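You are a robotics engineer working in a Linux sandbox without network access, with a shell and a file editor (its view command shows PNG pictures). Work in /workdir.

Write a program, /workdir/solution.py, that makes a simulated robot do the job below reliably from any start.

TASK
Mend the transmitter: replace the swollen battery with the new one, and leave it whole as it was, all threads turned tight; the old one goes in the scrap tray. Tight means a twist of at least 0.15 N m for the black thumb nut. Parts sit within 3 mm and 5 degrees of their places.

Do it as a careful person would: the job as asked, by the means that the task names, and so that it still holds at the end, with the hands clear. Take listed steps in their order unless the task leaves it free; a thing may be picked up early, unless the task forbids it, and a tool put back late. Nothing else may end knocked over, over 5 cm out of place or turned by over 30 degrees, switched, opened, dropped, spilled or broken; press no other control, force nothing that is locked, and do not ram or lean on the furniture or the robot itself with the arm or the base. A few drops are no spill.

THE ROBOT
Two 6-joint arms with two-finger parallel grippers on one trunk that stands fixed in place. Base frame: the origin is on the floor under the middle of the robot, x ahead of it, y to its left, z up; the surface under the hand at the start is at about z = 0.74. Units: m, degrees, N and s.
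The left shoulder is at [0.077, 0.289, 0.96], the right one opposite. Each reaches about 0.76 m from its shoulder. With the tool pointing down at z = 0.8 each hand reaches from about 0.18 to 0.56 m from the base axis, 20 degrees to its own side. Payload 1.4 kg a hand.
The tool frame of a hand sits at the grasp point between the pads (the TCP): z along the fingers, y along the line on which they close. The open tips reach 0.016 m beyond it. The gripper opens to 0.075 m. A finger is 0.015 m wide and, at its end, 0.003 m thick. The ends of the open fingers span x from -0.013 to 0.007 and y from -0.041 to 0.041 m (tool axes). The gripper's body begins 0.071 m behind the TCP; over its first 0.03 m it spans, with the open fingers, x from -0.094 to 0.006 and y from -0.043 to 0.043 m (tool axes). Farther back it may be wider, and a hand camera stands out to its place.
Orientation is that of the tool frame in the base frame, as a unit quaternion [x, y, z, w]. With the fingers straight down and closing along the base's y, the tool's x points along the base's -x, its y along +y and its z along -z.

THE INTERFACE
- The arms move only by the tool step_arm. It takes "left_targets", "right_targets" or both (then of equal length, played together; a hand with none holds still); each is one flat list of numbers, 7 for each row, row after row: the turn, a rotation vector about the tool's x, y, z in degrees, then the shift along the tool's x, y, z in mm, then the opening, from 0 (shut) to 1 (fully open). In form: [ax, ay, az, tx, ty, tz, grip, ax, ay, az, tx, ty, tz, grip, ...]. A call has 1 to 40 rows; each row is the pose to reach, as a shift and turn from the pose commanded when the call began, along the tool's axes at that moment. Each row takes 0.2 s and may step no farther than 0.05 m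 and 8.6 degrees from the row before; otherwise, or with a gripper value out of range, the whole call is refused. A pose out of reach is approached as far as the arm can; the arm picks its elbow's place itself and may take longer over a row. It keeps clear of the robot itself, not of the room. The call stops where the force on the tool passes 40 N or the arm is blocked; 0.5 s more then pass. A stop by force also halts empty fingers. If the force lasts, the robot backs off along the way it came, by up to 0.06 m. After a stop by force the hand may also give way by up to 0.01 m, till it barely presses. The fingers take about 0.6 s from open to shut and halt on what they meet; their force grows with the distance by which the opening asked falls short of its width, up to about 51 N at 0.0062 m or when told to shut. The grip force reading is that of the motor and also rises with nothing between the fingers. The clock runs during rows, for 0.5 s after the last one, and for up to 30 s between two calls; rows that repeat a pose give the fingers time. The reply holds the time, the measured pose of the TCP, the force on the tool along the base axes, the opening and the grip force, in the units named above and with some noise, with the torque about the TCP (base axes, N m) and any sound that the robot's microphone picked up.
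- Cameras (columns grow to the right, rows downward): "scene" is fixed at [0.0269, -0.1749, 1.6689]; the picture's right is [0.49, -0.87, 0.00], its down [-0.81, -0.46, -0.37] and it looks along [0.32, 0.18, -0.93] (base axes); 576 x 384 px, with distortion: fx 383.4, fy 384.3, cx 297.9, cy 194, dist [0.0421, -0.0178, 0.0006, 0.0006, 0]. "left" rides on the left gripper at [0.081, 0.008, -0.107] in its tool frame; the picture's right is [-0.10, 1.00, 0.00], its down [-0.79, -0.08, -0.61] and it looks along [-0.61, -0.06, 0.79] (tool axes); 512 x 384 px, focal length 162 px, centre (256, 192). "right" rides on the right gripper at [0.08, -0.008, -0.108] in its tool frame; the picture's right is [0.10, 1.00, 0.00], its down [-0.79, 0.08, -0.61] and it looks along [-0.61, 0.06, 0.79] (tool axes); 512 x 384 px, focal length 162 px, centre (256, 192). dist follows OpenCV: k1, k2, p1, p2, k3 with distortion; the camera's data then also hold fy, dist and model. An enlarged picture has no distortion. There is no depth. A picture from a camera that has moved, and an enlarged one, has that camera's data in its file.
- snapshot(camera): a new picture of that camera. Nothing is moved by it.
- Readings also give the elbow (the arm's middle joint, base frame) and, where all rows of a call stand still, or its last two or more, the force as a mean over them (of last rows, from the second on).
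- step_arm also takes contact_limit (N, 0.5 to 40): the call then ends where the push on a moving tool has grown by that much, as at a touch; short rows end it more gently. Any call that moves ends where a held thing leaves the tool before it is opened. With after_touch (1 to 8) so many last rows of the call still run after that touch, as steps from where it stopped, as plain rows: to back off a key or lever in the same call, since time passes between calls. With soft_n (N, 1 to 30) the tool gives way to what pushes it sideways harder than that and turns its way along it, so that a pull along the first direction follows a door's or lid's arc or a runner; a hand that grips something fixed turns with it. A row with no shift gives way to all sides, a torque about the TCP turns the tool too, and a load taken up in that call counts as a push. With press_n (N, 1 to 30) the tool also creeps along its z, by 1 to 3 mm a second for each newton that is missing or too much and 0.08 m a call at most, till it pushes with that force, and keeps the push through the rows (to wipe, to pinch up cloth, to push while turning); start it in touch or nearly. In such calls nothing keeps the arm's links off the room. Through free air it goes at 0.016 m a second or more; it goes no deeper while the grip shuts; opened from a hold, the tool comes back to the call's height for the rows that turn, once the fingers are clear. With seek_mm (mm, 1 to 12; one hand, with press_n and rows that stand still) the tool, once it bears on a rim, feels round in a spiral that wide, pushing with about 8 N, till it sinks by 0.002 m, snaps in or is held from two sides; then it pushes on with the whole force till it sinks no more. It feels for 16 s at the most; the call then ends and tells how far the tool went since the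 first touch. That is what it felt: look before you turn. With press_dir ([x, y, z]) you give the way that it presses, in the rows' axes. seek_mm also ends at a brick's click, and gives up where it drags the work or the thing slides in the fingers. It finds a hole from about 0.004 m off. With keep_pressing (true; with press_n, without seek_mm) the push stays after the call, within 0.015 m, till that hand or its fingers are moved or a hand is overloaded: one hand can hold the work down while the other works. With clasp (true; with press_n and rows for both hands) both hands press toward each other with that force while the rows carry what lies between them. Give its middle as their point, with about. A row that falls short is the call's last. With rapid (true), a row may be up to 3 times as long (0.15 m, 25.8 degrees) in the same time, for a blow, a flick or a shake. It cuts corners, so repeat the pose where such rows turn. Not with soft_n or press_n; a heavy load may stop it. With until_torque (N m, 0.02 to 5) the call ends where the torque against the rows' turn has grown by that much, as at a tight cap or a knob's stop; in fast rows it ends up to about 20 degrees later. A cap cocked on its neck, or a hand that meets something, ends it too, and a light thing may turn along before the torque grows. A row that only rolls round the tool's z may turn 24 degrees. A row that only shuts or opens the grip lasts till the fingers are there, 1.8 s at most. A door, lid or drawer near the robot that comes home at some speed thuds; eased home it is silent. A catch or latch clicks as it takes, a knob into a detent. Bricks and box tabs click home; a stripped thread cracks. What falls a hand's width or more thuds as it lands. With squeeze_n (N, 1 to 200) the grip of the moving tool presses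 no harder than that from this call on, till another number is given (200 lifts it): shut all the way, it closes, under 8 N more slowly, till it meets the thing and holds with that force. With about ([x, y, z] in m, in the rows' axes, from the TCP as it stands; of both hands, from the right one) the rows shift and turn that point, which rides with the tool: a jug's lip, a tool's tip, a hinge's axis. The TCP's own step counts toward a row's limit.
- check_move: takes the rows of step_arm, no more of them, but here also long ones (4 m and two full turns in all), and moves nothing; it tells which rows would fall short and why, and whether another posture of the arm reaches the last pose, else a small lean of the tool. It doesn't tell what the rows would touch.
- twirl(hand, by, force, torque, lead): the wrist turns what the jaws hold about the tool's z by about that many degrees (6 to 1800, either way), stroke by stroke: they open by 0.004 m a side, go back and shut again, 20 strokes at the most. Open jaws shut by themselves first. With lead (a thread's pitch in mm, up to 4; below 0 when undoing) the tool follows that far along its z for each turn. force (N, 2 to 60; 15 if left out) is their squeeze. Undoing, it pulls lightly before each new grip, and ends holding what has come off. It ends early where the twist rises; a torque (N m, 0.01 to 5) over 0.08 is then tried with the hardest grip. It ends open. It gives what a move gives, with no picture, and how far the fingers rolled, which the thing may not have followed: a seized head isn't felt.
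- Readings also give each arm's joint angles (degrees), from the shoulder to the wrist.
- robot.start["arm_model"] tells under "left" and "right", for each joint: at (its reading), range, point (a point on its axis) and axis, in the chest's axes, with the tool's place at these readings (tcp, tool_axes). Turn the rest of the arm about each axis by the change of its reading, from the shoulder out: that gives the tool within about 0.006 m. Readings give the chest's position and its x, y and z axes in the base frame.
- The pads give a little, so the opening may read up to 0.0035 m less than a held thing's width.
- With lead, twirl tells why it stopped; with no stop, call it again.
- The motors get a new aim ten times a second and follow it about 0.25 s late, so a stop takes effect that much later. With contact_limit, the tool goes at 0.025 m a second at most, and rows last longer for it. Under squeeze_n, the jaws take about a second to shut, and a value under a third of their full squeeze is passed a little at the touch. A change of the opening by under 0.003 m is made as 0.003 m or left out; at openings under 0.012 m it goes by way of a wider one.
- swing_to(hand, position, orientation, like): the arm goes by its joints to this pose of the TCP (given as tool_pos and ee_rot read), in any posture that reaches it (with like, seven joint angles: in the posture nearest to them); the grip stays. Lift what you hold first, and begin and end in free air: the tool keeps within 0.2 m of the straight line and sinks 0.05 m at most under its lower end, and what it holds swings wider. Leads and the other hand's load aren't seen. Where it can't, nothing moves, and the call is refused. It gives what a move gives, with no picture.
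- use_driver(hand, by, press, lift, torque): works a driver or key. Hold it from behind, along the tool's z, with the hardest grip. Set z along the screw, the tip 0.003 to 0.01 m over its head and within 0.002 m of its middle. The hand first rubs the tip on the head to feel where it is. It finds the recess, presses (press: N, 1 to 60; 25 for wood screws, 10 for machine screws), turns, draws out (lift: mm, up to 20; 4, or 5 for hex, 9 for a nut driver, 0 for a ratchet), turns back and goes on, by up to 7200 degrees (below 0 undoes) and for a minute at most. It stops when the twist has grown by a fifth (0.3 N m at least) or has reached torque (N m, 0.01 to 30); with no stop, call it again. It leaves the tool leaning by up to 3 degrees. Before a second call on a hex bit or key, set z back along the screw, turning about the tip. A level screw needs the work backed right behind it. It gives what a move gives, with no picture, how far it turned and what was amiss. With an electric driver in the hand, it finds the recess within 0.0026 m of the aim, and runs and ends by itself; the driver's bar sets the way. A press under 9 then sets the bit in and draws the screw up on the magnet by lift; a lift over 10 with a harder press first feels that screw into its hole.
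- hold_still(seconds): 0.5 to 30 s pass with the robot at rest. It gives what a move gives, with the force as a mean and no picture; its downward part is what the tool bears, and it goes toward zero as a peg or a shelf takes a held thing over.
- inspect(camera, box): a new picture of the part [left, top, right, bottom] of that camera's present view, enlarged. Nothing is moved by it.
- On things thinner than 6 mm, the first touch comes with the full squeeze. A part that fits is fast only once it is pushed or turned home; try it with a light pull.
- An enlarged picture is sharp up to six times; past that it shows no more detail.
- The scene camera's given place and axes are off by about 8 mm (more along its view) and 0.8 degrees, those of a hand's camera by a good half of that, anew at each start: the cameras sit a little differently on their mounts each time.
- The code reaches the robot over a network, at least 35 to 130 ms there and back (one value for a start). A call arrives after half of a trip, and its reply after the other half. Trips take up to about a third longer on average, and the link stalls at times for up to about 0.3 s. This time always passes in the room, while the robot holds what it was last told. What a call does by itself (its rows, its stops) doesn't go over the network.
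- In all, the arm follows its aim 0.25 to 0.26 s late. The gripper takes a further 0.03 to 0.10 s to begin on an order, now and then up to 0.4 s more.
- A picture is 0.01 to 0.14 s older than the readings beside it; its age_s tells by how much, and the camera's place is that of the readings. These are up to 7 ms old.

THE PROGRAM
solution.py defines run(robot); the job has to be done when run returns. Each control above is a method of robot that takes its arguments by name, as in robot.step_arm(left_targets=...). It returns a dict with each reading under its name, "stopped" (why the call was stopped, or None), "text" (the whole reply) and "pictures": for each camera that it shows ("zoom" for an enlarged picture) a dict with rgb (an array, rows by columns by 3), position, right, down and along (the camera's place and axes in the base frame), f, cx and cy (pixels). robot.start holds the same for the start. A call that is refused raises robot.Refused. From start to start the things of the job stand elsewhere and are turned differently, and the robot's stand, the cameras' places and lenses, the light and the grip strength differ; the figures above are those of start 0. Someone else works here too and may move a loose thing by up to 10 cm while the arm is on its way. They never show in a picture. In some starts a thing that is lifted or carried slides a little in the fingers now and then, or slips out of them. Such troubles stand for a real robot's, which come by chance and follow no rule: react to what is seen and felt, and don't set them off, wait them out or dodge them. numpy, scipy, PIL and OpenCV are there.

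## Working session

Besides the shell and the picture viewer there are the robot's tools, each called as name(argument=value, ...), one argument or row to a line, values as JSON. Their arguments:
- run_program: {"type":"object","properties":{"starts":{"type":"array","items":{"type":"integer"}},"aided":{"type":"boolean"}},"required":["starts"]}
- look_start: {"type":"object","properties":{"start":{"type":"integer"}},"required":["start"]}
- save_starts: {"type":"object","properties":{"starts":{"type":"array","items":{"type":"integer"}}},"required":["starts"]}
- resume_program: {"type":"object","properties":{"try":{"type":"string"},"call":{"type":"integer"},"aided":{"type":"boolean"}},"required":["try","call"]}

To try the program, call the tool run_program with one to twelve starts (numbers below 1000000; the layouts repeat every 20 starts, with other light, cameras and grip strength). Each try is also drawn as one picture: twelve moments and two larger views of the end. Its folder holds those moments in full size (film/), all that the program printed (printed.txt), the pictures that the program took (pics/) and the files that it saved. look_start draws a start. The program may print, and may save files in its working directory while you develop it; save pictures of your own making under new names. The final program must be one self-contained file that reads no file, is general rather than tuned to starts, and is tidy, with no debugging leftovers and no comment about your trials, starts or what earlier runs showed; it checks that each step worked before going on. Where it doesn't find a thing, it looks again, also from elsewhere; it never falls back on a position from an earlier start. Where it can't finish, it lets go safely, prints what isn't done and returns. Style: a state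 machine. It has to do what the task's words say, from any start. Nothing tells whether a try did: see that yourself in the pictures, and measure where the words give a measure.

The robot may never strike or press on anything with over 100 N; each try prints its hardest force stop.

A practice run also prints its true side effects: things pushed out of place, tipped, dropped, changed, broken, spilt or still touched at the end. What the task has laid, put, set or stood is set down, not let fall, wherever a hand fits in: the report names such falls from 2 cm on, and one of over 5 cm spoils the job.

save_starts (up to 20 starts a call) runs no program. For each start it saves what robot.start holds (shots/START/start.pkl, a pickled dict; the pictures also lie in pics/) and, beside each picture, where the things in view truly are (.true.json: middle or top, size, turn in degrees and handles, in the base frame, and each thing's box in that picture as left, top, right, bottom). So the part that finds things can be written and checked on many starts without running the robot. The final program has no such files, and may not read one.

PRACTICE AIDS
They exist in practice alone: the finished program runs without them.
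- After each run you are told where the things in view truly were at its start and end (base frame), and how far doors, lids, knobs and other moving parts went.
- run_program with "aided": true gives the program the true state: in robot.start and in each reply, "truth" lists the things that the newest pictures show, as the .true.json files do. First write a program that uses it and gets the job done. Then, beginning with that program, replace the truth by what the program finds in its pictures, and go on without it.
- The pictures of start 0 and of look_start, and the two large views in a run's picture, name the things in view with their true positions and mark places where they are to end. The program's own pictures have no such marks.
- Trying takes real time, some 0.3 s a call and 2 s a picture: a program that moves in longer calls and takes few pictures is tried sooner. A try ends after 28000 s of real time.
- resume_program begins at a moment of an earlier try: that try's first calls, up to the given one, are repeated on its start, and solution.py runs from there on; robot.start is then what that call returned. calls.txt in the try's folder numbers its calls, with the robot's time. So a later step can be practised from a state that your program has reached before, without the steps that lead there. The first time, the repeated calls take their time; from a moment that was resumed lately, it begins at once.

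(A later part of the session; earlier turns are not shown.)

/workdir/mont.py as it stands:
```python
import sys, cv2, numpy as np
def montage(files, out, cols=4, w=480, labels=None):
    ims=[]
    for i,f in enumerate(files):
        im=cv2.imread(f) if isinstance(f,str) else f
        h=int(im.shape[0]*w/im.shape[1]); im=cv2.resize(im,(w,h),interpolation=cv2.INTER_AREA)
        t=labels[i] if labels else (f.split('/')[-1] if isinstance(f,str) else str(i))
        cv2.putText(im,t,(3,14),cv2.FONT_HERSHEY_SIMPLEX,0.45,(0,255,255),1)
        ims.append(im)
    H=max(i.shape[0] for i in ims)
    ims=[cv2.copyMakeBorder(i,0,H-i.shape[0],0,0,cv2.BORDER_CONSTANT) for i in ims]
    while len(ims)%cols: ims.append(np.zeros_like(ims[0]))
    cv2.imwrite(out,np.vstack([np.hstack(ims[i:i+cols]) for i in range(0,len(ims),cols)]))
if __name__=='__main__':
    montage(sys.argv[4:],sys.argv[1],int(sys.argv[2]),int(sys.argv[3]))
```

View /workdir/m.png

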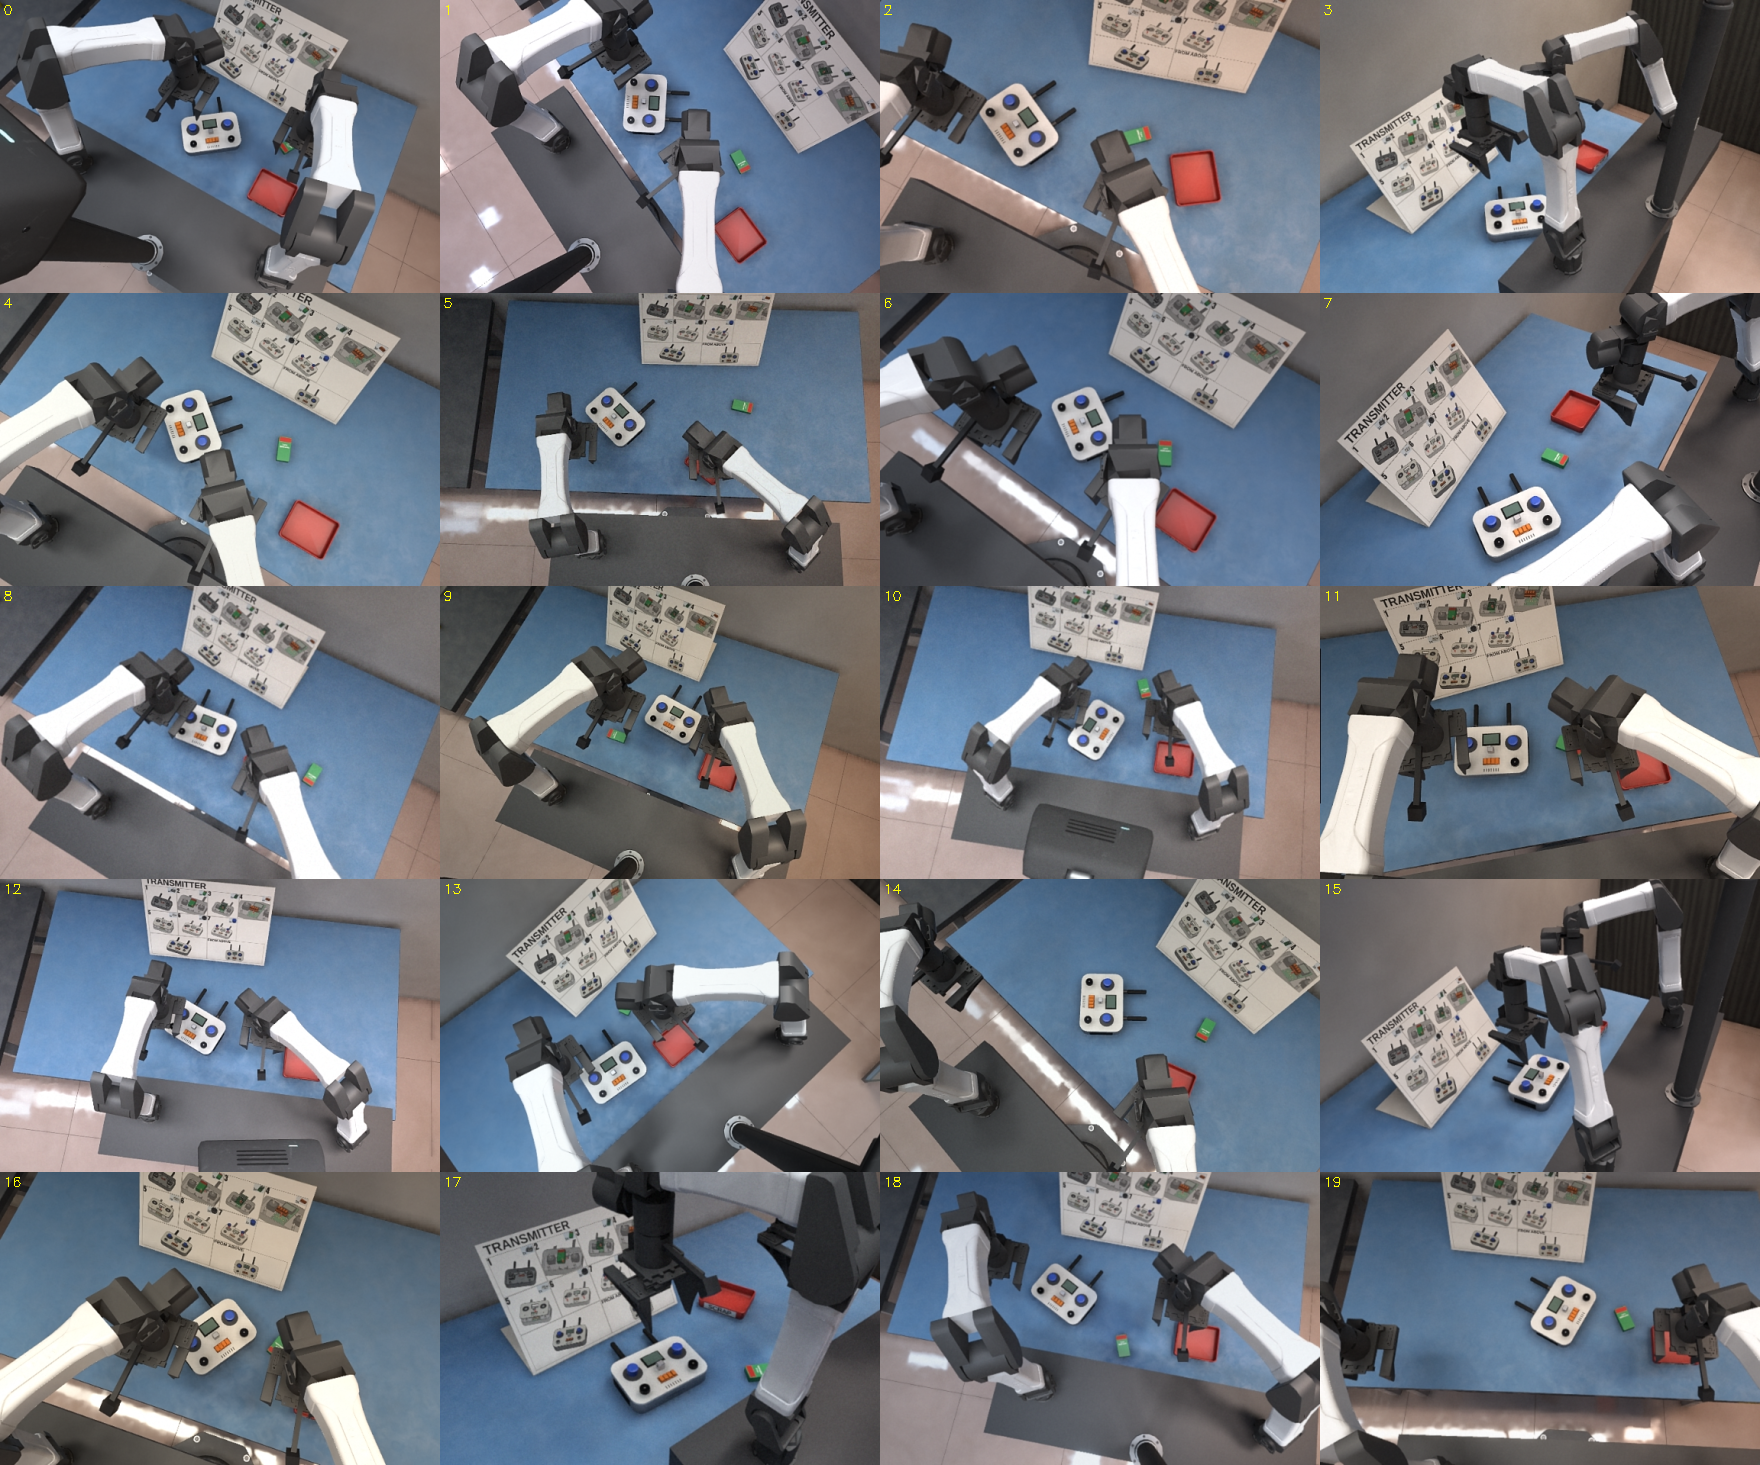

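```bash
cd /workdir; cat > solution.py <<'EOF'
import numpy as np, time
from scipy.spatial.transform import Rotation as Rot
def run(robot):
    def show(r,tag):
        R=Rot.from_quat(r['left_ee_rot'])
        print(tag,r['time_s'],np.round(np.array(r['left_tool_pos'])*1000,1),np.round((R*Rot.from_quat([0,1,0,0]).inv()).as_rotvec(degrees=True),2),r['left_ft_force'],r['left_wrist_torque'],r['left_joint angles'],r['left_grip_width'],r['left_grip_force'],r['stopped'],list(r.get('pictures',{}).keys()))
    show(robot.start,'start')
    t=time.time()
    r=robot.step_arm(left_targets=[0,0,0,0,0,40,1, 0,0,0,0,0,80,1]); print(r['text']); print(r.keys()); show(r,'down80')
    print(time.time()-t)
    r=robot.hold_still(seconds=1); print(r['text']); show(r,'hold')
    for ax in range(3):
        for sgn in (1,-1):
            for k in range(6):
                d=[0,0,0]; d[ax]=2*sgn
                r=robot.step_arm(left_targets=[0,0,0]+d+[1]); show(r,str(d))
    print(time.time()-t)
    r=robot.check_move(left_targets=[0,0,0,-400,0,0,1]); print(r)
    r=robot.snapshot(camera='left'); print(r['text'], r.keys())
    r=robot.inspect(camera='left', box=[171,128,341,256]); print(r['text'])
    for g in (0.5,0.2,0.0):
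        r=robot.step_arm(left_targets=[0,0,0,0,0,0,g]); show(r,'g')
        r=robot.snapshot(camera='left')
        r=robot.inspect(camera='left', box=[171,128,341,256]); print(r['text'])
    print(time.time()-t)
EOF
```

```text
(no output)
```

run_program(
  starts=[0],
  aided=true,
)

```text
start 0: the program ran to its end; ended at 35 s after 50 calls; force stops 0; side effects: none; picture: runs/003_start0/film.png
truly, at the start (base frame, m): transmitter housing middle [0.392, 0.073, 0.766], turned -52.0 degrees; screen board middle [0.362, 0.05, 0.774], turned -52.0 degrees; orange key pad middle [0.337, 0.03, 0.776], turned -52.0 degrees; white face plate middle [0.362, 0.05, 0.785], turned -52.0 degrees; new battery middle [0.463, -0.201, 0.749], turned 60.0 degrees; black thumb nut middle [0.293, 0.074, 0.786], turned -52.0 degrees; black thumb nut middle [0.369, -0.024, 0.786], turned -52.0 degrees; blue stick knob middle [0.339, 0.105, 0.79], turned -52.0 degrees; blue stick knob middle [0.411, 0.014, 0.79], turned -52.0 degrees; scrap top [0.285, -0.22, 0.744], turned -90.0 degrees; scrap tray middle [0.285, -0.22, 0.754], turned -90.0 degrees; leaflet middle [0.682, 0.009, 0.873], turned -95.0 degrees
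truly, at the end (base frame, m): transmitter housing middle [0.392, 0.073, 0.766], turned -52.0 degrees; screen board middle [0.362, 0.05, 0.774], turned -52.0 degrees; orange key pad middle [0.337, 0.03, 0.776], turned -52.0 degrees; white face plate middle [0.362, 0.05, 0.785], turned -52.0 degrees; new battery middle [0.463, -0.201, 0.749], turned 60.0 degrees; black thumb nut middle [0.293, 0.074, 0.786], turned -52.0 degrees; black thumb nut middle [0.369, -0.024, 0.786], turned -52.0 degrees; blue stick knob middle [0.339, 0.105, 0.79], turned -52.0 degrees; blue stick knob middle [0.411, 0.014, 0.79], turned -52.0 degrees; scrap top [0.285, -0.22, 0.744], turned -90.0 degrees; scrap tray middle [0.285, -0.22, 0.754], turned -90.0 degrees; leaflet middle [0.682, 0.009, 0.873], turned -95.0 degrees
232 m and 0.0 degrees; no clear posture reaches the last pose from here)', 'truth': [{'name': 'transmitter housing', 'centre': [0.392, 0.073, 0.766], 'size': [0.194, 0.205, 0.052], 'yaw': -52.0, 'tilt': 0, 'foot_top_z': [0.74, 0.792]}, {'name': 'screen board', 'centre': [0.362, 0.05, 0.774], 'size': [0.056, 0.117, 0.016], 'yaw': -52.0, 'tilt': 0, 'foot_top_z': [0.765, 0.782]}, {'name': 'orange key pad', 'centre': [0.337, 0.03, 0.776], 'size': [0.046, 0.024, 0.017], 'yaw': -52.0, 'tilt': 0, 'foot_top_z': [0.767, 0.784]}, {'name': 'white face plate', 'centre': [0.362, 0.05, 0.785], 'size': [0.19, 0.13, 0.023], 'yaw': -52.0, 'tilt': 0, 'foot_top_z': [0.774, 0.797]}, {'name': 'new battery', 'centre': [0.463, -0.201, 0.749], 'size': [0.036, 0.07, 0.018], 'yaw': 60.0, 'tilt': 0, 'foot_top_z': [0.74, 0.758]}, {'name': 'black thumb nut', 'centre': [0.293, 0.074, 0.786], 'size': [0.023, 0.023, 0.014], 'yaw': -52.0, 'tilt': 0, 'foot_top_z': [0.779, 0.793]}, {'name': 'black thumb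 nut', 'centre': [0.369, -0.024, 0.786], 'size': [0.023, 0.023, 0.014], 'yaw': -52.0, 'tilt': 0, 'foot_top_z': [0.779, 0.793]}, {'name': 'blue stick knob', 'centre': [0.339, 0.105, 0.79], 'size': [0.025, 0.025, 0.018], 'yaw': -52.0, 'tilt': 0, 'foot_top_z': [0.781, 0.799]}, {'name': 'blue stick knob', 'centre': [0.411, 0.014, 0.79], 'size': [0.025, 0.025, 0.018], 'yaw': -52.0, 'tilt': 0, 'foot_top_z': [0.781, 0.799]}, {'name': 'scrap', 'top': [0.285, -0.22, 0.744], 'size': [0.124, 0.104], 'yaw': -90.0}, {'name': 'scrap tray', 'centre': [0.285, -0.22, 0.754], 'size': [0.13, 0.11, 0.028], 'yaw': -90.0, 'tilt': 0, 'foot_top_z': [0.74, 0.768]}, {'name': 'leaflet', 'centre': [0.682, 0.009, 0.873], 'size': [0.42, 0.193, 0.265], 'yaw': -95.0, 'tilt': 0, 'foot_top_z': [0.74, 1.005]}], 'pictures': {}}
taken dict_keys(['stopped', 'text', 'taken', 'truth', 'pictures'])
3.00 times; it has an f, cx and cy of its own
g 32.4 [309.5 106.7 878.6] [ 0.46  1.49 -0.57] [-0.8, 0.9, -0.8] [-0.04, -0.05, 0.02] [33.2, 22.5, 0.0, 101.3, 57.7, 89.6, 32.6] 0.0378 0.0 None []
3.00 times; it has an f, cx and cy of its own
g 33.5 [309.5 106.8 878.7] [ 0.34  1.6  -0.57] [-0.5, 0.5, -1.6] [-0.02, -0.01, -0.03] [33.2, 22.5, 0.0, 101.3, 57.8, 89.5, 32.6] 0.0148 0.0 None []
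3.00 times; it has an f, cx and cy of its own
g 34.7 [309.5 106.7 878.7] [ 0.46  1.49 -0.57] [0.8, 1.0, -0.9] [-0.02, -0.02, -0.03] [33.2, 22.5, 0.0, 101.3, 57.8, 89.6, 32.6] 0.0 39.2 None []
3.00 times; it has an f, cx and cy of its own
38.552451372146606
```

```bash
cd /workdir; ls runs; cat runs/003*/printed.txt | cut -c1-1500; ls runs/003*/pics
```

```text
002_start0
003_start0
start 0.0 [312.5 104.5 963.1] [ 0.23  1.15 -0.46] [-0.4, 0.0, -0.1] [-0.03, -0.01, -0.02] [33.2, 19.3, 0.0, 86.0, 75.7, 89.6, 32.8] 0.0749 0.0 None ['scene', 'right', 'left']
time_s: 1.0
left_tool_pos: [0.3126, 0.1034, 0.8886]
left_ee_rot: [0.004, 1.0, -0.002, -0.004]
left_ft_force: [1.6, -1.6, 1.1]
left_wrist_torque: [0.0, 0.03, -0.02]
left_grip_width: 0.0749
left_grip_force: 0.2
left_joint angles: [33.4, 21.6, 0.0, 99.9, 58.8, 89.5, 32.9]
left_elbow: [0.1581, 0.2359, 1.2049]
right_tool_pos: [0.3298, -0.216, 0.9629]
right_ee_rot: [0.001, 1.0, 0.004, 0.002]
right_ft_force: [0.5, 0.2, 0.0]
right_wrist_torque: [0.02, -0.05, 0.04]
right_grip_width: 0.0749
right_grip_force: 0.1
right_joint angles: [14.8, 11.3, 0.0, 95.9, 72.4, 89.6, 14.8]
right_elbow: [0.1289, -0.282, 1.2189]
left joints allow a turn about the tool's z of: [160.0, -80.0]
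chest position: [-0.0, 0.0001, 0.96]
chest axes: [[1.0, 0.0, 0.0], [0.0, 1.0, 0.0], [0.0, 0.0, 1.0]]
dict_keys(['stopped', 'text', 'time_s', 'left_tool_pos', 'left_ee_rot', 'left_ft_force', 'left_wrist_torque', 'left_grip_width', 'left_grip_force', 'left_joint angles', 'left_elbow', 'right_tool_pos', 'right_ee_rot', 'right_ft_force', 'right_wrist_torque', 'right_grip_width', 'right_grip_force', 'right_joint angles', 'right_elbow', "left joints allow a turn about the tool's z of", 'chest position', 'chest axes', 'truth', 'pictures'])
down80 1.0 [312.6 103.4 888.6] [-0.23  0.46 -0.46] [1.6, -1.6, 1.1] [0.0, 0.03, -0.02] [33.4, 21.6, 0.0, 99.9, 58.8, 89.5, 32.9] 0.0749 0.2 None []
0.8107490539550781
time_s: 2.5
left_tool_pos: [0.3124, 0.1033, 0.8882]
left_ee_rot: [0.004, 1.0, -0.002, -0.005]
left_ft_force: [0.8, -0.5, 1.4]
left_mean force: [0.34, -0.2, 0.83]
left_wrist_torque: [0.01, 0.04, -0.02]
left_grip_width: 0.0749
left_grip_force: 0.0
left_joint angles: [33.4, 21.6, 0.0, 100.0, 58.8, 89.5, 32.9]
left_elbow: [0.1581, 0.2349, 1.2049]
right_tool_pos: [0.3298, -0.216, 0.9629]
right_ee_rot: [0.001, 1.0, 0.004, 0.002]
right_ft_force: [-0.8, -0.3, -0.1]
right_mean force: [0.17, 0.06, -0.2]
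right_wrist_torque: [-0.02, -0.01, -0.02]
right_grip_width: 0.0749
right_grip_force: 0.1
right_joint angles: [14.8, 11.3, 0.0, 95.9, 72.4, 89.6, 14.8]
right_elbow: [0.1289, -0.282, 1.2189]
chest position: [-0.0, 0.0001, 0.96]
chest axes: [[1.0, 0.0, 0.0], [0.0, 1.0, 0.0], [0.0, 0.0, 1.0]]
hold 2.5 [312.4 103.3 888.2] [-0.23  0.57 -0.46] [0.8, -0.5, 1.4] [0.01, 0.04, -0.02] [33.4, 21.6, 0.0, 100.0, 58.8, 89.5, 32.9] 0.0749 0.0 None []
[2, 0, 0] 3.3 [310.5 104.4 887. ] [ 0.    0.8  -0.46] [0.9, 0.5, -0.3] [0.0, 0.0, -0.02] [33.4, 21.6, 0.0, 100.4, 58.7, 89.5, 33.0] 0.0749 0.1 None []
[2, 0, 0] 4.1 [308.5 104.9 885.1] [ 0.23  1.15 -0.46] [-0.1, 0.1, 0.1] [0.05, 0.02, -0.01] [33.5, 21.6, 0.0, 100.9, 58.5, 89.5, 33.0] 0.0749 0.1 None []
[2, 0, 0] 4.9 [305.9 105.6 883.1] [ 0.34  1.38 -0.57] [2.1, -0.8, 0.6] [0.0, 0.02, 0.0] [33.7, 21.5, 0.0, 101.5, 58.3, 89.5, 33.1] 0.0749 0.1 None []
[2, 0, 0] 5.7 [303.4 106.4 881.4] [ 0.46  1.6  -0.46] [1.4, -0.3, -0.1] [0.01, 0.01, 0.0] [33.8, 21.5, 0.0, 102.1, 58.1, 89.5, 33.3] 0.0749 0.0 None []
[2, 0, 0] 6.5 [301.6 106.1 881.4] [ 0.46  1.6  -0.46] [1.5, -1.1, -0.5] [0.04, 0.03, -0.05] [34.0, 21.1, 0.0, 102.5, 58.0, 89.5, 33.5] 0.0749 0.0 None []
[2, 0, 0] 7.2 [299.5 106.2 880.7] [ 0.46  1.6  -0.46] [2.9, -0.5, -0.6] [-0.01, 0.05, -0.02] [34.2, 20.8, 0.0, 103.2, 57.7, 89.5, 33.7] 0.0749 0.1 None []
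[-2, 0, 0] 8.0 [299.6 106.3 880.7] [ 0.46  1.72 -0.46] [-0.7, -0.7, -0.3] [0.01, 0.01, 0.01] [34.2, 20.8, 0.0, 103.1, 57.8, 89.5, 33.7] 0.0749 0.1 None []
[-2, 0, 0] 8.8 [300.  106.6 880.7] [ 0.46  1.72 -0.34] [-1.3, 0.9, -1.0] [0.02, 0.02, 0.01] [34.1, 20.9, 0.0, 103.0, 57.8, 89.5, 33.7] 0.0749 0.0 None []
[-2, 0, 0] 9.6 [302.2 106.2 882.2] [ 0.46  1.38 -0.23] [-2.2, 0.5, -1.3] [0.0, -0.02, 0.02] [33.9, 20.9, 0.0, 102.7, 57.8, 89.5, 33.7] 0.0749 0.0 None []
[-2, 0, 0] 10.4 [304.4 104.7 883.5] [ 0.11  1.03 -0.23] [-1.7, 0.9, -0.9] [0.0, 0.02, 0.02] [33.9, 20.9, 0.0, 102.1, 57.9, 89.5, 33.6] 0.0749 0.1 None []
[-2, 0, 0] 11.2 [307.  104.1 884.4] [ 0.    0.8  -0.34] [-1.7, 1.3, -0.3] [-0.04, 0.0, 0.05] [33.8, 21.2, 0.0, 101.6, 57.9, 89.5, 33.4] 0.0749 0.1 None []
[-2, 0, 0] 12.0 [308.3 104.2 883.6] [ 0.    0.92 -0.34] [-1.6, 1.7, -0.1] [0.0, 0.02, 0.04] [33.6, 21.5, 0.0, 101.3, 57.9, 89.5, 33.3] 0.0749 0.0 None []
[0, 2, 0] 12.8 [309.4 105.4 883.8] [ 0.    0.92 -0.34] [-1.7, 0.1, 0.1] [-0.01, -0.01, 0.03] [33.4, 21.5, 0.0, 101.3, 58.0, 89.5, 33.1] 0.0749 0.0 None []
[0, 2, 0] 13.5 [310.  106.7 883.7] [ 0.    0.92 -0.34] [-0.9, -0.9, 0.6] [0.03, 0.02, 0.0] [33.1, 21.5, 0.0, 101.3, 57.9, 89.5, 32.8] 0.0749 0.1 None []
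[0, 2, 0] 14.3 [311.1 107.7 883.6] [ 0.    0.92 -0.34] [-0.1, -0.1, 0.1] [0.0, 0.04, 0.03] [32.9, 21.5, 0.0, 101.3, 57.9, 89.6, 32.6] 0.0749 0.0 None []
[0, 2, 0] 15.1 [312.2 109.4 883.6] [ 0.    0.92 -0.34] [0.5, -0.7, 0.5] [0.0, -0.03, 0.0] [32.6, 21.5, 0.0, 101.3, 57.9, 89.6, 32.3] 0.0749 0.1 None []
[0, 2, 0] 15.9 [311.7 112.7 882.2] [ 0.23  1.26 -0.34] [1.1, -0.8, 0.2] [0.02, 0.0, 0.07] [32.2, 21.5, 0.0, 101.7, 57.9, 89.6, 31.9] 0.0749 0.1 None []
[0, 2, 0] 16.7 [310.9 114.7 881.4] [ 0.34  1.38 -0.34] [0.7, -0.9, -0.3] [-0.01, -0.01, 0.02] [32.0, 21.5, 0.0, 102.0, 57.9, 89.6, 31.7] 0.0749 0.0 None []
[0, -2, 0] 17.5 [310.7 114.4 881.4] [ 0.34  1.38 -0.34] [1.0, -0.4, 0.6] [-0.01, 0.01, -0.01] [32.0, 21.5, 0.0, 102.0, 57.9, 89.6, 31.7] 0.0749 0.0 None []
[0, -2, 0] 18.2 [310.2 113.7 881.3] [ 0.34  1.38 -0.46] [1.1, -0.6, -0.2] [0.01, 0.01, 0.0] [32.2, 21.5, 0.0, 102.0, 57.9, 89.6, 31.7] 0.0749 0.1 None []
[0, -2, 0] 19.0 [309.9 113.2 881.4] [ 0.46  1.38 -0.46] [-1.5, 1.0, -0.1] [0.02, 0.03, -0.03] [32.3, 21.5, 0.0, 101.9, 58.0, 89.6, 31.8] 0.0749 0.0 None []
[0, -2, 0] 20.1 [309.7 112.5 881.5] [ 0.46  1.38 -0.46] [-1.3, 1.7, -1.1] [0.02, 0.02, -0.04] [32.4, 21.5, 0.0, 101.9, 58.0, 89.6, 31.9] 0.0749 0.0 None []
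[0, -2, 0] 20.9 [310.6 110.2 883.1] [ 0.23  1.15 -0.46] [-1.2, 0.6, -0.7] [-0.03, 0.01, 0.02] [32.7, 21.5, 0.0, 101.5, 58.0, 89.5, 32.2] 0.0749 0.0 None []
[0, -2, 0] 21.6 [311.4 107.5 883.3] [ 0.    0.92 -0.46] [-0.1, 1.1, 0.1] [-0.02, -0.02, -0.02] [33.0, 21.7, 0.0, 101.1, 58.0, 89.5, 32.4] 0.0749 0.1 None []
[0, 0, 2] 22.4 [311.3 107.2 882.6] [ 0.11  1.03 -0.46] [-0.4, 0.2, -0.3] [0.03, 0.01, 0.01] [33.0, 21.9, 0.0, 101.1, 58.0, 89.5, 32.5] 0.0749 0.0 None []
[0, 0, 2] 23.2 [311.3 107.2 882.2] [ 0.11  1.03 -0.46] [0.0, 0.7, 0.3] [0.0, 0.02, -0.02] [33.0, 21.9, 0.0, 101.1, 57.9, 89.5, 32.5] 0.0749 0.0 None []
[0, 0, 2] 24.0 [312.5 106.4 880.9] [ 0.    0.92 -0.46] [-0.2, -0.1, 1.3] [-0.01, 0.01, 0.0] [33.0, 22.1, 0.0, 101.1, 57.5, 89.5, 32.5] 0.0749 0.2 None []
[0, 0, 2] 24.8 [313.3 105.9 879.6] [-0.11  0.57 -0.46] [0.3, 0.1, 0.0] [0.02, 0.06, -0.05] [33.0, 22.2, 0.0, 101.3, 57.0, 89.5, 32.5] 0.0749 0.0 None []
[0, 0, 2] 25.6 [312.1 105.5 877.8] [-0.11  0.69 -0.46] [0.2, -0.3, 1.2] [0.01, 0.06, 0.03] [33.1, 22.2, 0.0, 101.8, 56.5, 89.5, 32.6] 0.0749 0.1 None []
[0, 0, 2] 26.4 [312.6 105.3 875.4] [-0.11  0.69 -0.46] [0.5, -0.1, 0.3] [0.03, 0.02, 0.01] [33.1, 22.5, 0.0, 101.9, 56.1, 89.5, 32.6] 0.0749 0.0 None []
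[0, 0, -2] 27.2 [312.5 105.3 875.5] [-0.11  0.69 -0.46] [-0.5, 1.3, 0.4] [0.01, 0.02, 0.0] [33.1, 22.5, 0.0, 101.9, 56.1, 89.5, 32.6] 0.0749 0.0 None []
[0, 0, -2] 28.0 [312.1 105.6 875.6] [ 0.    0.8  -0.46] [-0.5, 1.3, 0.2] [0.01, -0.04, -0.02] [33.1, 22.5, 0.0, 101.9, 56.3, 89.5, 32.6] 0.0749 0.1 None []
[0, 0, -2] 28.8 [311.7 106.1 875.5] [ 0.    0.92 -0.46] [0.1, 0.3, -0.3] [-0.05, -0.01, -0.03] [33.1, 22.5, 0.0, 101.9, 56.4, 89.5, 32.6] 0.0749 0.1 None []
[0, 0, -2] 29.6 [309.7 107.2 876. ] [ 0.34  1.38 -0.46] [-0.4, 0.6, -0.4] [0.0, -0.02, 0.0] [33.1, 22.5, 0.0, 101.9, 57.0, 89.5, 32.6] 0.0749 0.0 None []
[0, 0, -2] 30.4 [309.5 107.4 877.2] [ 0.46  1.49 -0.46] [0.5, 0.5, -0.9] [-0.03, 0.01, -0.01] [33.1, 22.5, 0.0, 101.6, 57.4, 89.5, 32.6] 0.0749 0.0 None []
[0, 0, -2] 31.1 [309.6 107.1 878.6] [ 0.57  1.6  -0.46] [-0.1, 1.6, -1.0] [0.0, -0.03, -0.03] [33.1, 22.5, 0.0, 101.3, 57.8, 89.5, 32.6] 0.0749 0.0 None []
30.039098501205444
{'stopped': None, 'text': 'left hand would fall short: row 1 (row 1: joint 4 at its end (1 is at the shoulder); short by 0.232 m and 0.0 degrees; no clear posture reaches the last pose from here)', 'left hand would fall short': 'row 1 (row 1: joint 4 at its end (1 is at the shoulder); short by 0.232 m and 0.0 degrees; no clear posture reaches the last pose from here)', 'truth': [{'name': 'transmitter housing', 'centre': [0.392, 0.073, 0.766], 'size': [0.194, 0.205, 0.052], 'yaw': -52.0, 'tilt': 0, 'foot_top_z': [0.74, 0.792]}, {'name': 'screen board', 'centre': [0.362, 0.05, 0.774], 'size': [0.056, 0.117, 0.016], 'yaw': -52.0, 'tilt': 0, 'foot_top_z': [0.765, 0.782]}, {'name': 'orange key pad', 'centre': [0.337, 0.03, 0.776], 'size': [0.046, 0.024, 0.017], 'yaw': -52.0, 'tilt': 0, 'foot_top_z': [0.767, 0.784]}, {'name': 'white face plate',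 'centre': [0.362, 0.05, 0.785], 'size': [0.19, 0.13, 0.023], 'yaw': -52.0, 'tilt': 0, 'foot_top_z': [0.774, 0.797]}, {'name': 'new battery', 'centre': [0.463, -0.201, 0.749], 'size': [0.036, 0.07, 0.018], 'yaw': 60.0, 'tilt': 0, 'foot_top_z': [0.74, 0.758]}, {'name': 'black thumb nut', 'centre': [0.293, 0.074, 0.786], 'size': [0.023, 0.023, 0.014], 'yaw': -52.0, 'tilt': 0, 'foot_top_z': [0.779, 0.793]}, {'name': 'black thumb nut', 'centre': [0.369, -0.024, 0.786], 'size': [0.023, 0.023, 0.014], 'yaw': -52.0, 'tilt': 0, 'foot_top_z': [0.779, 0.793]}, {'name': 'blue stick knob', 'centre': [0.339, 0.105, 0.79], 'size': [0.025, 0.025, 0.018], '
taken dict_keys(['stopped', 'text', 'taken', 'truth', 'pictures'])
3.00 times; it has an f, cx and cy of its own
g 32.4 [309.5 106.7 878.6] [ 0.46  1.49 -0.57] [-0.8, 0.9, -0.8] [-0.04, -0.05, 0.02] [33.2, 22.5, 0.0, 101.3, 57.7, 89.6, 32.6] 0.0378 0.0 None []
3.00 times; it has an f, cx and cy of its own
g 33.5 [309.5 106.8 878.7] [ 0.34  1.6  -0.57] [-0.5, 0.5, -1.6] [-0.02, -0.01, -0.03] [33.2, 22.5, 0.0, 101.3, 57.8, 89.5, 32.6] 0.0148 0.0 None []
3.00 times; it has an f, cx and cy of its own
g 34.7 [309.5 106.7 878.7] [ 0.46  1.49 -0.57] [0.8, 1.0, -0.9] [-0.02, -0.02, -0.03] [33.2, 22.5, 0.0, 101.3, 57.8, 89.6, 32.6] 0.0 39.2 None []
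3.00 times; it has an f, cx and cy of its own
38.552451372146606
000_left.json
000_left.png
000_right.json
000_right.png
000_scene.json
000_scene.png
045_left.json
045_left.png
046_zoom.json
046_zoom.png
048_left.json
048_left.png
049_zoom.json
049_zoom.png
052_left.json
052_left.png
053_zoom.json
053_zoom.png
055_left.json
055_left.png
056_zoom.json
056_zoom.png
```

```bash
cd /workdir; P=runs/003_start0/pics; python3 mont.py m.png 3 512 $P/045_left.png $P/048_left.png $P/052_left.png $P/049_zoom.png $P/053_zoom.png $P/056_zoom.png; cat $P/049_zoom.json $P/048_left.json
```

```text
{"position": [0.2316, 0.1138, 0.9882], "right": [0.1084, 0.9941, 0.0059], "down": [0.8023, -0.091, 0.59], "along": [0.587, -0.0592, -0.8074], "f": 485.1, "cx": 256.0, "cy": 192.0, "age_s": 0.034}{"position": [0.2316, 0.1138, 0.9882], "right": [0.1084, 0.9941, 0.0059], "down": [0.8023, -0.091, 0.5899], "along": [0.587, -0.0592, -0.8074], "f": 161.7, "cx": 256.0, "cy": 192.0, "age_s": 0.053}
```

View /workdir/m.png

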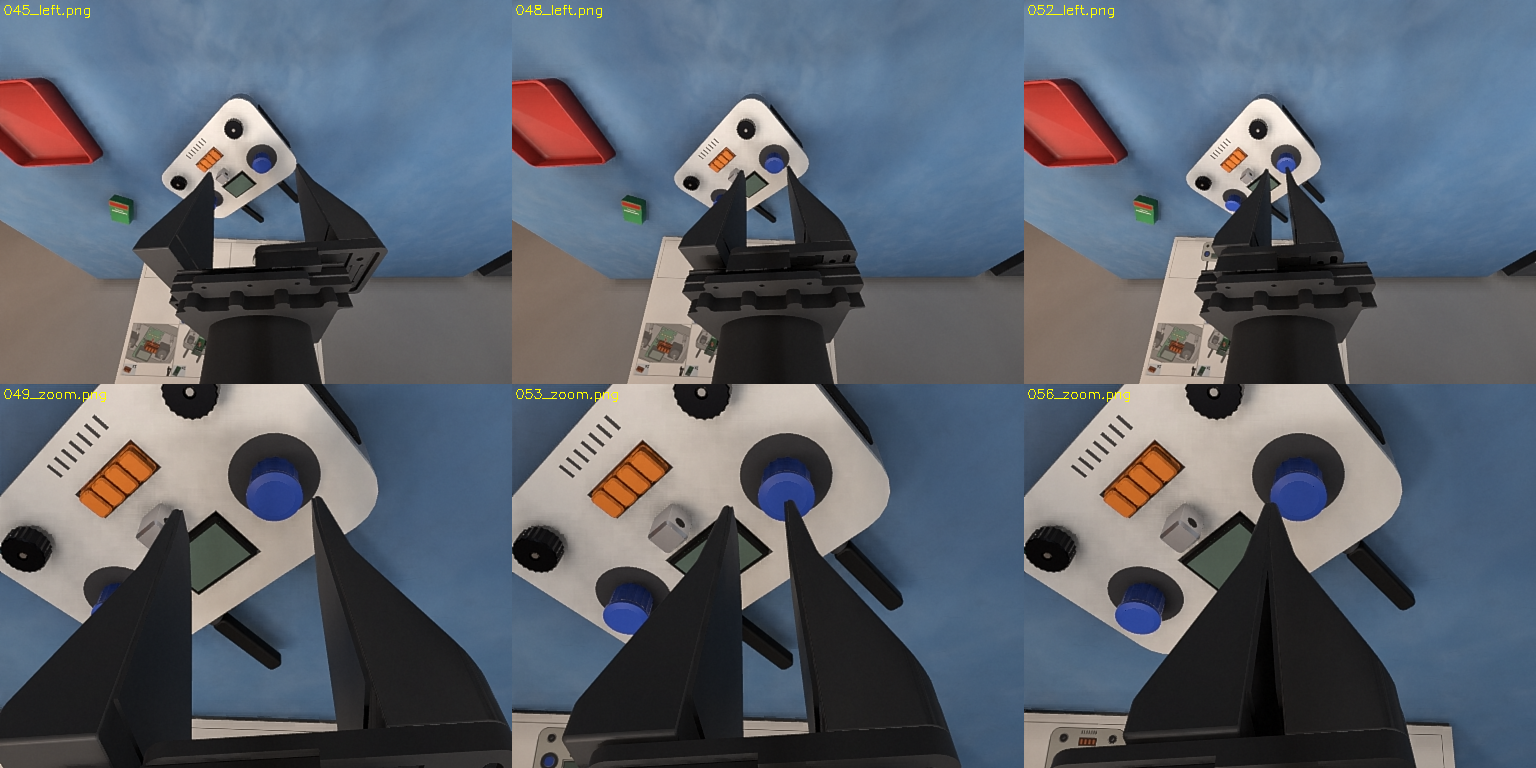

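```bash
cd /workdir; mkdir -p dev
cat > dev/base.py <<'EOF'
import numpy as np, cv2, pickle, time
from scipy.spatial.transform import Rotation as Rot

def pose(R=None, p=(0, 0, 0)):
    T = np.eye(4)
    if R is not None:
        T[:3, :3] = R
    T[:3, 3] = p
    return T

def inv(T):
    return pose(T[:3, :3].T, -T[:3, :3].T @ T[:3, 3])

def turn(v):
    return cv2.Rodrigues(np.radians(np.asarray(v, float)))[0]

def turn_of(R):
    return Rot.from_matrix(R[:3, :3]).as_rotvec(degrees=True)

def flat(x, y, z, yaw=0.0):
    return pose(turn([0, 0, yaw]), (x, y, z))

def yaw_of(T):
    return np.degrees(np.arctan2(T[1, 0], T[0, 0]))

def apply(T, P):
    return np.asarray(P, float) @ T[:3, :3].T + T[:3, 3]

def wrap(a):
    return (a + 180.0) % 360.0 - 180.0

DOWN = pose(turn([0, 180, 0]))
JOINTS = [0, 1, 3, 4, 5, 6]

class Chain:
    def __init__(self, start, side):
        m = start['arm_model'][side]
        chest = pose(np.array(start['chest axes']).T, 1000 * np.array(start['chest position']))
        self.at = np.array(m['at'])[JOINTS]
        self.limits = np.array(m['range'])[JOINTS]
        self.points = apply(chest, 1000 * np.array(m['point'])[JOINTS])
        axes = np.array(m['axis'])[JOINTS] @ chest[:3, :3].T
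        self.axes = axes / np.linalg.norm(axes, axis=1)[:, None]
        self.tool = chest @ pose(Rot.from_matrix(np.array(m['tool_axes']).T).as_matrix(), 1000 * np.array(m['tcp']))

    def frames(self, q):
        T, points, axes = np.eye(4), [], []
        for a, p, d in zip(self.axes, self.points, q - self.at):
            points.append(apply(T, p)); axes.append(T[:3, :3] @ a)
            R = turn(a * d)
            T = T @ pose(R, p - R @ p)
        return T @ self.tool, np.array(points), np.array(axes)

    def fk(self, q):
        return self.frames(q)[0]

    def jac(self, q):
        T, points, axes = self.frames(q)
        return T, np.vstack([np.cross(axes, T[:3, 3] - points).T * np.pi / 180, axes.T])

    def ik(self, goal, q):
        q = np.array(q, float)
        for _ in range(40):
            T, J = self.jac(q)
            e = np.r_[goal[:3, 3] - T[:3, 3], turn_of(goal[:3, :3] @ T[:3, :3].T)]
            if np.abs(e).max() < 0.003:
                return q
            d = np.linalg.solve(J.T @ J + 1e-4 * np.eye(6), J.T @ e)
            q += d * min(1.0, 25.0 / np.abs(d).max())
        return None
EOF
cat > dev/e1.py <<'EOF'
LOG=[]
def run(robot):
    side='left'
    ch=Chain(robot.start,side)
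    S={'r':robot.start}
    def read():
        r=S['r']; return pose(Rot.from_quat(r[side+'_ee_rot']).as_matrix(),1000*np.array(r[side+'_tool_pos']))
    def q(): return np.array(S['r'][side+'_joint angles'])[JOINTS]
    S['cmd']=pose(DOWN[:3,:3],read()[:3,3])
    def go(T,g=1,tag=''):
        D=inv(S['cmd'])@T; v=turn_of(D); t=D[:3,3]
        n=int(max(1,np.ceil(np.linalg.norm(v)/8),np.ceil(np.linalg.norm(t)/30)))
        rows=[]
        for k in range(1,n+1): rows+=list(v*k/n)+list(t*k/n)+[g]
        S['r']=robot.step_arm(left_targets=[float(x) for x in rows]); S['cmd']=T
        LOG.append(dict(kind='go',tag=tag,cmd=T,read=read(),q=q(),F=S['r']['left_ft_force'],M=S['r']['left_wrist_torque'],stopped=S['r']['stopped']))
        if S['r']['stopped']: print('stopped',S['r']['stopped'])
    def shot(box,tag=''):
        r=robot.inspect(camera=side,box=[int(b) for b in box]); LOG.append(dict(kind='pic',tag=tag,pic=r['pictures']['zoom'],read=read(),q=q(),w=S['r'][side+'_grip_width']))
    tr={t['name']:t for t in robot.start['truth']}
    P=tr['white face plate']; TX=flat(P['centre'][0]*1000,P['centre'][1]*1000,740,P['yaw'])
    y0=P['yaw']+90
    for (x,y,z,yaw) in [(0,40,170,0),(0,30,110,0),(-60,30,100,0),(60,30,100,0),(0,0,130,-45),(0,0,130,-90),(0,0,130,-130),(0,20,130,45),(0,60,200,0)]:
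        p=apply(TX,[x,y,z]); T=flat(*p,y0+yaw)@DOWN
        if ch.ik(T,q()) is None: print('no ik'); continue
        go(T)
        S['r']=robot.hold_still(seconds=0.5)
        # camera prediction
        C=read()@pose(np.array([[-0.10,1,0],[-0.79,-0.08,-0.61],[-0.61,-0.06,0.79]]).T,[81,8,-107])
        c=apply(inv(C),apply(TX,[[a,b,40] for a in (-100,100) for b in (-70,70)])); uv=c[:,:2]/c[:,2:]*161.7+[256,192]
        lo=uv.min(0)-12; hi=uv.max(0)+12
        shot([max(0,lo[0]),max(0,lo[1]),min(512,hi[0]),min(384,hi[1])],'wide')
        m=(lo+hi)/2
        shot([m[0]-45,m[1]-34,m[0]+45,m[1]+34],'mid')
    # friction per joint
    T=flat(380,200,860,0)@DOWN
    go(T); q0=ch.ik(T,q())
    for j in range(6):
        for d in [1,2,3,2.5,2,1.5,1,0.5,0,0.5,1,1.5,2,0]:
            qq=q0.copy(); qq[j]+=d*(2 if j>=4 else 1)
            go(ch.fk(qq),tag=('fr',j,d)); LOG[-1]['qc']=qq
    # fingers against table
    go(flat(330,280,860,0)@DOWN)
    for g in (1,0.5,0):
        go(S['cmd'],g); S['r']=robot.hold_still(seconds=0.5)
        shot([130,140,400,300],'fing')
        if g==1:
            shot([170,150,250,210],'fing'); shot([262,150,342,210],'fing')
        else: shot([216,150,296,210],'fing')
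    pickle.dump(dict(log=LOG,start={k:v for k,v in robot.start.items() if k!='pictures'}),open('log.pkl','wb'))
EOF
cat dev/base.py dev/e1.py > solution.py
```

```text
(no output)
```

run_program(
  starts=[0,8],
  aided=true,
)

```text
start 0: the program ran to its end; ended at 106 s after 135 calls; force stops 0; side effects: none; picture: runs/004_start0/film.png
truly, at the start (base frame, m): transmitter housing middle [0.392, 0.073, 0.766], turned -52.0 degrees; screen board middle [0.362, 0.05, 0.774], turned -52.0 degrees; orange key pad middle [0.337, 0.03, 0.776], turned -52.0 degrees; white face plate middle [0.362, 0.05, 0.785], turned -52.0 degrees; new battery middle [0.463, -0.201, 0.749], turned 60.0 degrees; black thumb nut middle [0.293, 0.074, 0.786], turned -52.0 degrees; black thumb nut middle [0.369, -0.024, 0.786], turned -52.0 degrees; blue stick knob middle [0.339, 0.105, 0.79], turned -52.0 degrees; blue stick knob middle [0.411, 0.014, 0.79], turned -52.0 degrees; scrap top [0.285, -0.22, 0.744], turned -90.0 degrees; scrap tray middle [0.285, -0.22, 0.754], turned -90.0 degrees; leaflet middle [0.682, 0.009, 0.873], turned -95.0 degrees
truly, at the end (base frame, m): transmitter housing middle [0.392, 0.073, 0.766], turned -52.0 degrees; screen board middle [0.362, 0.05, 0.774], turned -52.0 degrees; orange key pad middle [0.337, 0.03, 0.776], turned -52.0 degrees; white face plate middle [0.362, 0.05, 0.785], turned -52.0 degrees; new battery middle [0.463, -0.201, 0.749], turned 60.0 degrees; black thumb nut middle [0.293, 0.074, 0.786], turned -52.0 degrees; black thumb nut middle [0.369, -0.024, 0.786], turned -52.0 degrees; blue stick knob middle [0.339, 0.105, 0.79], turned -52.0 degrees; blue stick knob middle [0.411,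 0.014, 0.79], turned -52.0 degrees; scrap top [0.285, -0.22, 0.744], turned -90.0 degrees; scrap tray middle [0.285, -0.22, 0.754], turned -90.0 degrees; leaflet middle [0.682, 0.009, 0.873], turned -95.0 degrees

start 8: the program ran to its end; ended at 104 s after 135 calls; force stops 0; side effects: none; picture: runs/004_start8/film.png
truly, at the start (base frame, m): transmitter housing middle [0.453, 0.177, 0.766], turned -84.0 degrees; screen board middle [0.416, 0.173, 0.774], turned -84.0 degrees; orange key pad middle [0.384, 0.17, 0.776], turned -84.0 degrees; white face plate middle [0.416, 0.173, 0.785], turned -84.0 degrees; new battery middle [0.454, -0.202, 0.749], turned 85.0 degrees; black thumb nut middle [0.37, 0.23, 0.786], turned -84.0 degrees; black thumb nut middle [0.383, 0.107, 0.786], turned -84.0 degrees; blue stick knob middle [0.426, 0.232, 0.79], turned -84.0 degrees; blue stick knob middle [0.438, 0.117, 0.79], turned -84.0 degrees; scrap top [0.37, -0.061, 0.744], turned -73.0 degrees; scrap tray middle [0.37, -0.061, 0.754], turned -73.0 degrees; leaflet middle [0.721, 0.185, 0.873], turned -94.0 degrees
truly, at the end (base frame, m): transmitter housing middle [0.453, 0.177, 0.766], turned -84.0 degrees; screen board middle [0.416, 0.173, 0.774], turned -84.0 degrees; orange key pad middle [0.384, 0.17, 0.776], turned -84.0 degrees; white face plate middle [0.416, 0.173, 0.785], turned -84.0 degrees; new battery middle [0.454, -0.202, 0.749], turned 85.0 degrees; black thumb nut middle [0.37, 0.23, 0.786], turned -84.0 degrees; black thumb nut middle [0.383, 0.107, 0.786], turned -84.0 degrees; blue stick knob middle [0.426, 0.232, 0.79], turned -84.0 degrees; blue stick knob middle [0.438, 0.117, 0.79], turned -84.0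 degrees; scrap top [0.37, -0.061, 0.744], turned -73.0 degrees; scrap tray middle [0.37, -0.061, 0.754], turned -73.0 degrees; leaflet middle [0.721, 0.185, 0.873], turned -94.0 degrees
```

```bash
cd /workdir; ls runs runs/004*
```

```text
runs:
002_start0
003_start0
004_start0
004_start8

runs/004_start0:
calls.txt
film
film.png
log.pkl
pics
printed.txt
solution.py

runs/004_start8:
calls.txt
film
film.png
log.pkl
pics
printed.txt
solution.py
```

```bash
cd /workdir; cat runs/004*/printed.txt; python3 mont.py m.png 4 480 $(ls runs/004_start8/pics/*zoom.png | head -24); python3 - <<'EOF'
import sys; sys.path.insert(0,'dev')
from base import *
np.set_printoptions(precision=2,suppress=True,linewidth=160)
for s in (0,8):
    L=pickle.load(open(f'runs/004_start{s}/log.pkl','rb'))
    ch=Chain(L['start'],'left')
    for j in range(6):
        E=[e for e in L['log'] if isinstance(e['tag'],tuple) and e['tag'][1]==j]
        print(j, np.array([e['qc'][j]-e['q'][j] for e in E]))
    for e in L['log'][:28]:
        if e['kind']=='go': print(ch.ik(e['cmd'],e['q'])-e['q'], (ch.fk(e['q'])-e['read'])[:3,3], turn_of(ch.fk(e['q'])@inv(e['read'])))
EOF
```

```text
0 [ 0.35  0.25  0.05 -0.25 -0.45 -0.45 -0.35 -0.35 -0.45 -0.15  0.25  0.25  0.35 -0.25]
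1 [-0.62 -0.62 -0.12 -0.62 -1.12 -1.62 -1.42 -1.72 -1.52 -1.02 -0.52 -0.02 -0.32 -1.62]
2 [1.19 1.09 1.19 0.69 0.29 0.39 0.39 0.09 0.19 0.59 1.19 0.79 0.89 0.39]
3 [-0.47 -0.87 -0.57 -1.07 -1.17 -1.47 -1.67 -1.67 -1.87 -1.27 -1.17 -0.87 -0.47 -1.87]
4 [ 0.6  0.6  0.4 -0.1 -0.5 -0.5 -0.6 -0.5 -0.6  0.2  0.3  0.6  0.6 -0.4]
5 [ 0.67  0.57  0.57 -0.23 -0.03 -0.33 -0.13 -0.23 -0.13  0.67  0.67  0.67  0.67 -0.13]
[-0.21 -0.24  0.03 -1.1   0.4   0.81] [ 0.29  0.1  -0.08] [-0.02  0.03  0.01]
[ 0.26 -0.11  1.43 -1.53  0.4   0.88] [ 0.12 -0.33  0.26] [ 0.04 -0.13  0.04]
[-0.29 -1.56  1.44 -1.48  0.4   0.23] [-0.36 -0.17  0.  ] [ 0.03  0.06 -0.07]
[ 0.05  0.26 -0.44 -0.63  0.5   0.67] [-0.2  -0.14 -0.24] [ 0.05  0.11 -0.07]
[ 0.14 -1.62  1.26 -1.05  0.5  -0.34] [-0.22  0.2   0.16] [ 0.   -0.04  0.02]
[ 0.16 -0.34  0.42 -0.88  0.5  -0.12] [-0.32  0.03 -0.2 ] [ 0.05 -0.04 -0.12]
[ 0.18 -1.57  1.32 -1.25  0.5  -0.2 ] [-0.06 -0.15  0.05] [-0.06 -0.1   0.01]
[-0.02 -1.43  1.04 -1.21  0.5   1.09] [-0.28 -0.3  -0.3 ] [-0.04  0.04 -0.08]
[-0.07 -0.73  0.6  -0.88  0.4   0.15] [-0.1  -0.08 -0.27] [ 0.05  0.1  -0.03]
[-0.35 -1.52  1.19 -1.27  0.1  -0.03] [-0.15 -0.05 -0.19] [-0.01 -0.03  0.03]
0 [ 0.23  0.23  0.23 -0.07 -0.37 -0.27 -0.37 -0.37 -0.37 -0.07  0.23  0.03  0.23 -0.37]
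1 [ 0.37  0.47  0.57  0.17 -0.33 -0.83 -1.13 -0.93 -0.63 -0.13  0.27  0.77  0.57 -1.03]
2 [ 0.39  0.19  0.29 -0.21 -0.51 -0.51 -0.71 -0.61 -0.61 -0.11  0.39  0.59  0.39 -0.91]
3 [ 0.34  0.94  0.54  0.14  0.14 -0.36 -0.06 -0.26 -0.36  0.14  0.34  0.64  0.24 -0.06]
4 [ 0.1  0.3  0.4 -0.3 -0.7 -0.6 -0.5 -0.4 -0.4  0.1  0.2  0.3  0.2 -0.5]
5 [ 0.55  0.55  0.65 -0.15 -0.45 -0.35 -0.25 -0.55 -0.25  0.55  0.55  0.45  0.35 -0.55]
[ 0.23  1.01 -0.9   0.39 -0.1   0.64] [-0.16 -0.45  0.09] [ 0.06 -0.04 -0.15]
[ 0.19  0.42  0.61 -0.53 -0.1   0.51] [ 0.17 -0.7   0.06] [-0.06 -0.16 -0.05]
[-0.22 -0.8   0.55 -0.45 -0.2  -0.2 ] [ 0.14 -0.34 -0.31] [-0.02  0.07  0.02]
[ 0.39  1.29 -1.65  0.96  0.    0.71] [ 0.4  -0.09  0.55] [-0.03  0.03 -0.05]
[-0.1  -0.84  0.49 -0.25 -0.1  -0.48] [ 0.25 -0.    0.27] [0.01 0.02 0.03]
[ 0.12 -0.99  0.79 -0.5  -0.1  -0.56] [ 0.28 -0.13  0.2 ] [-0.06 -0.08  0.04]
[-0.06 -0.74  0.47 -0.23 -0.1  -0.54] [ 0.14 -0.5  -0.05] [-0.09 -0.07  0.02]
[-0.26 -1.01  0.72 -0.31 -0.1   0.56] [ 0.19 -0.08  0.22] [ 0.01 -0.05  0.02]
[ 0.06  2.86 -4.49  2.93 -0.2  -0.43] [ 0.15 -0.94 -0.03] [-0.09  0.07 -0.17]
[ 0.03 -1.03  0.79 -0.46 -0.2  -0.35] [-0.06 -0.05 -0.24] [0.03 0.05 0.04]
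```

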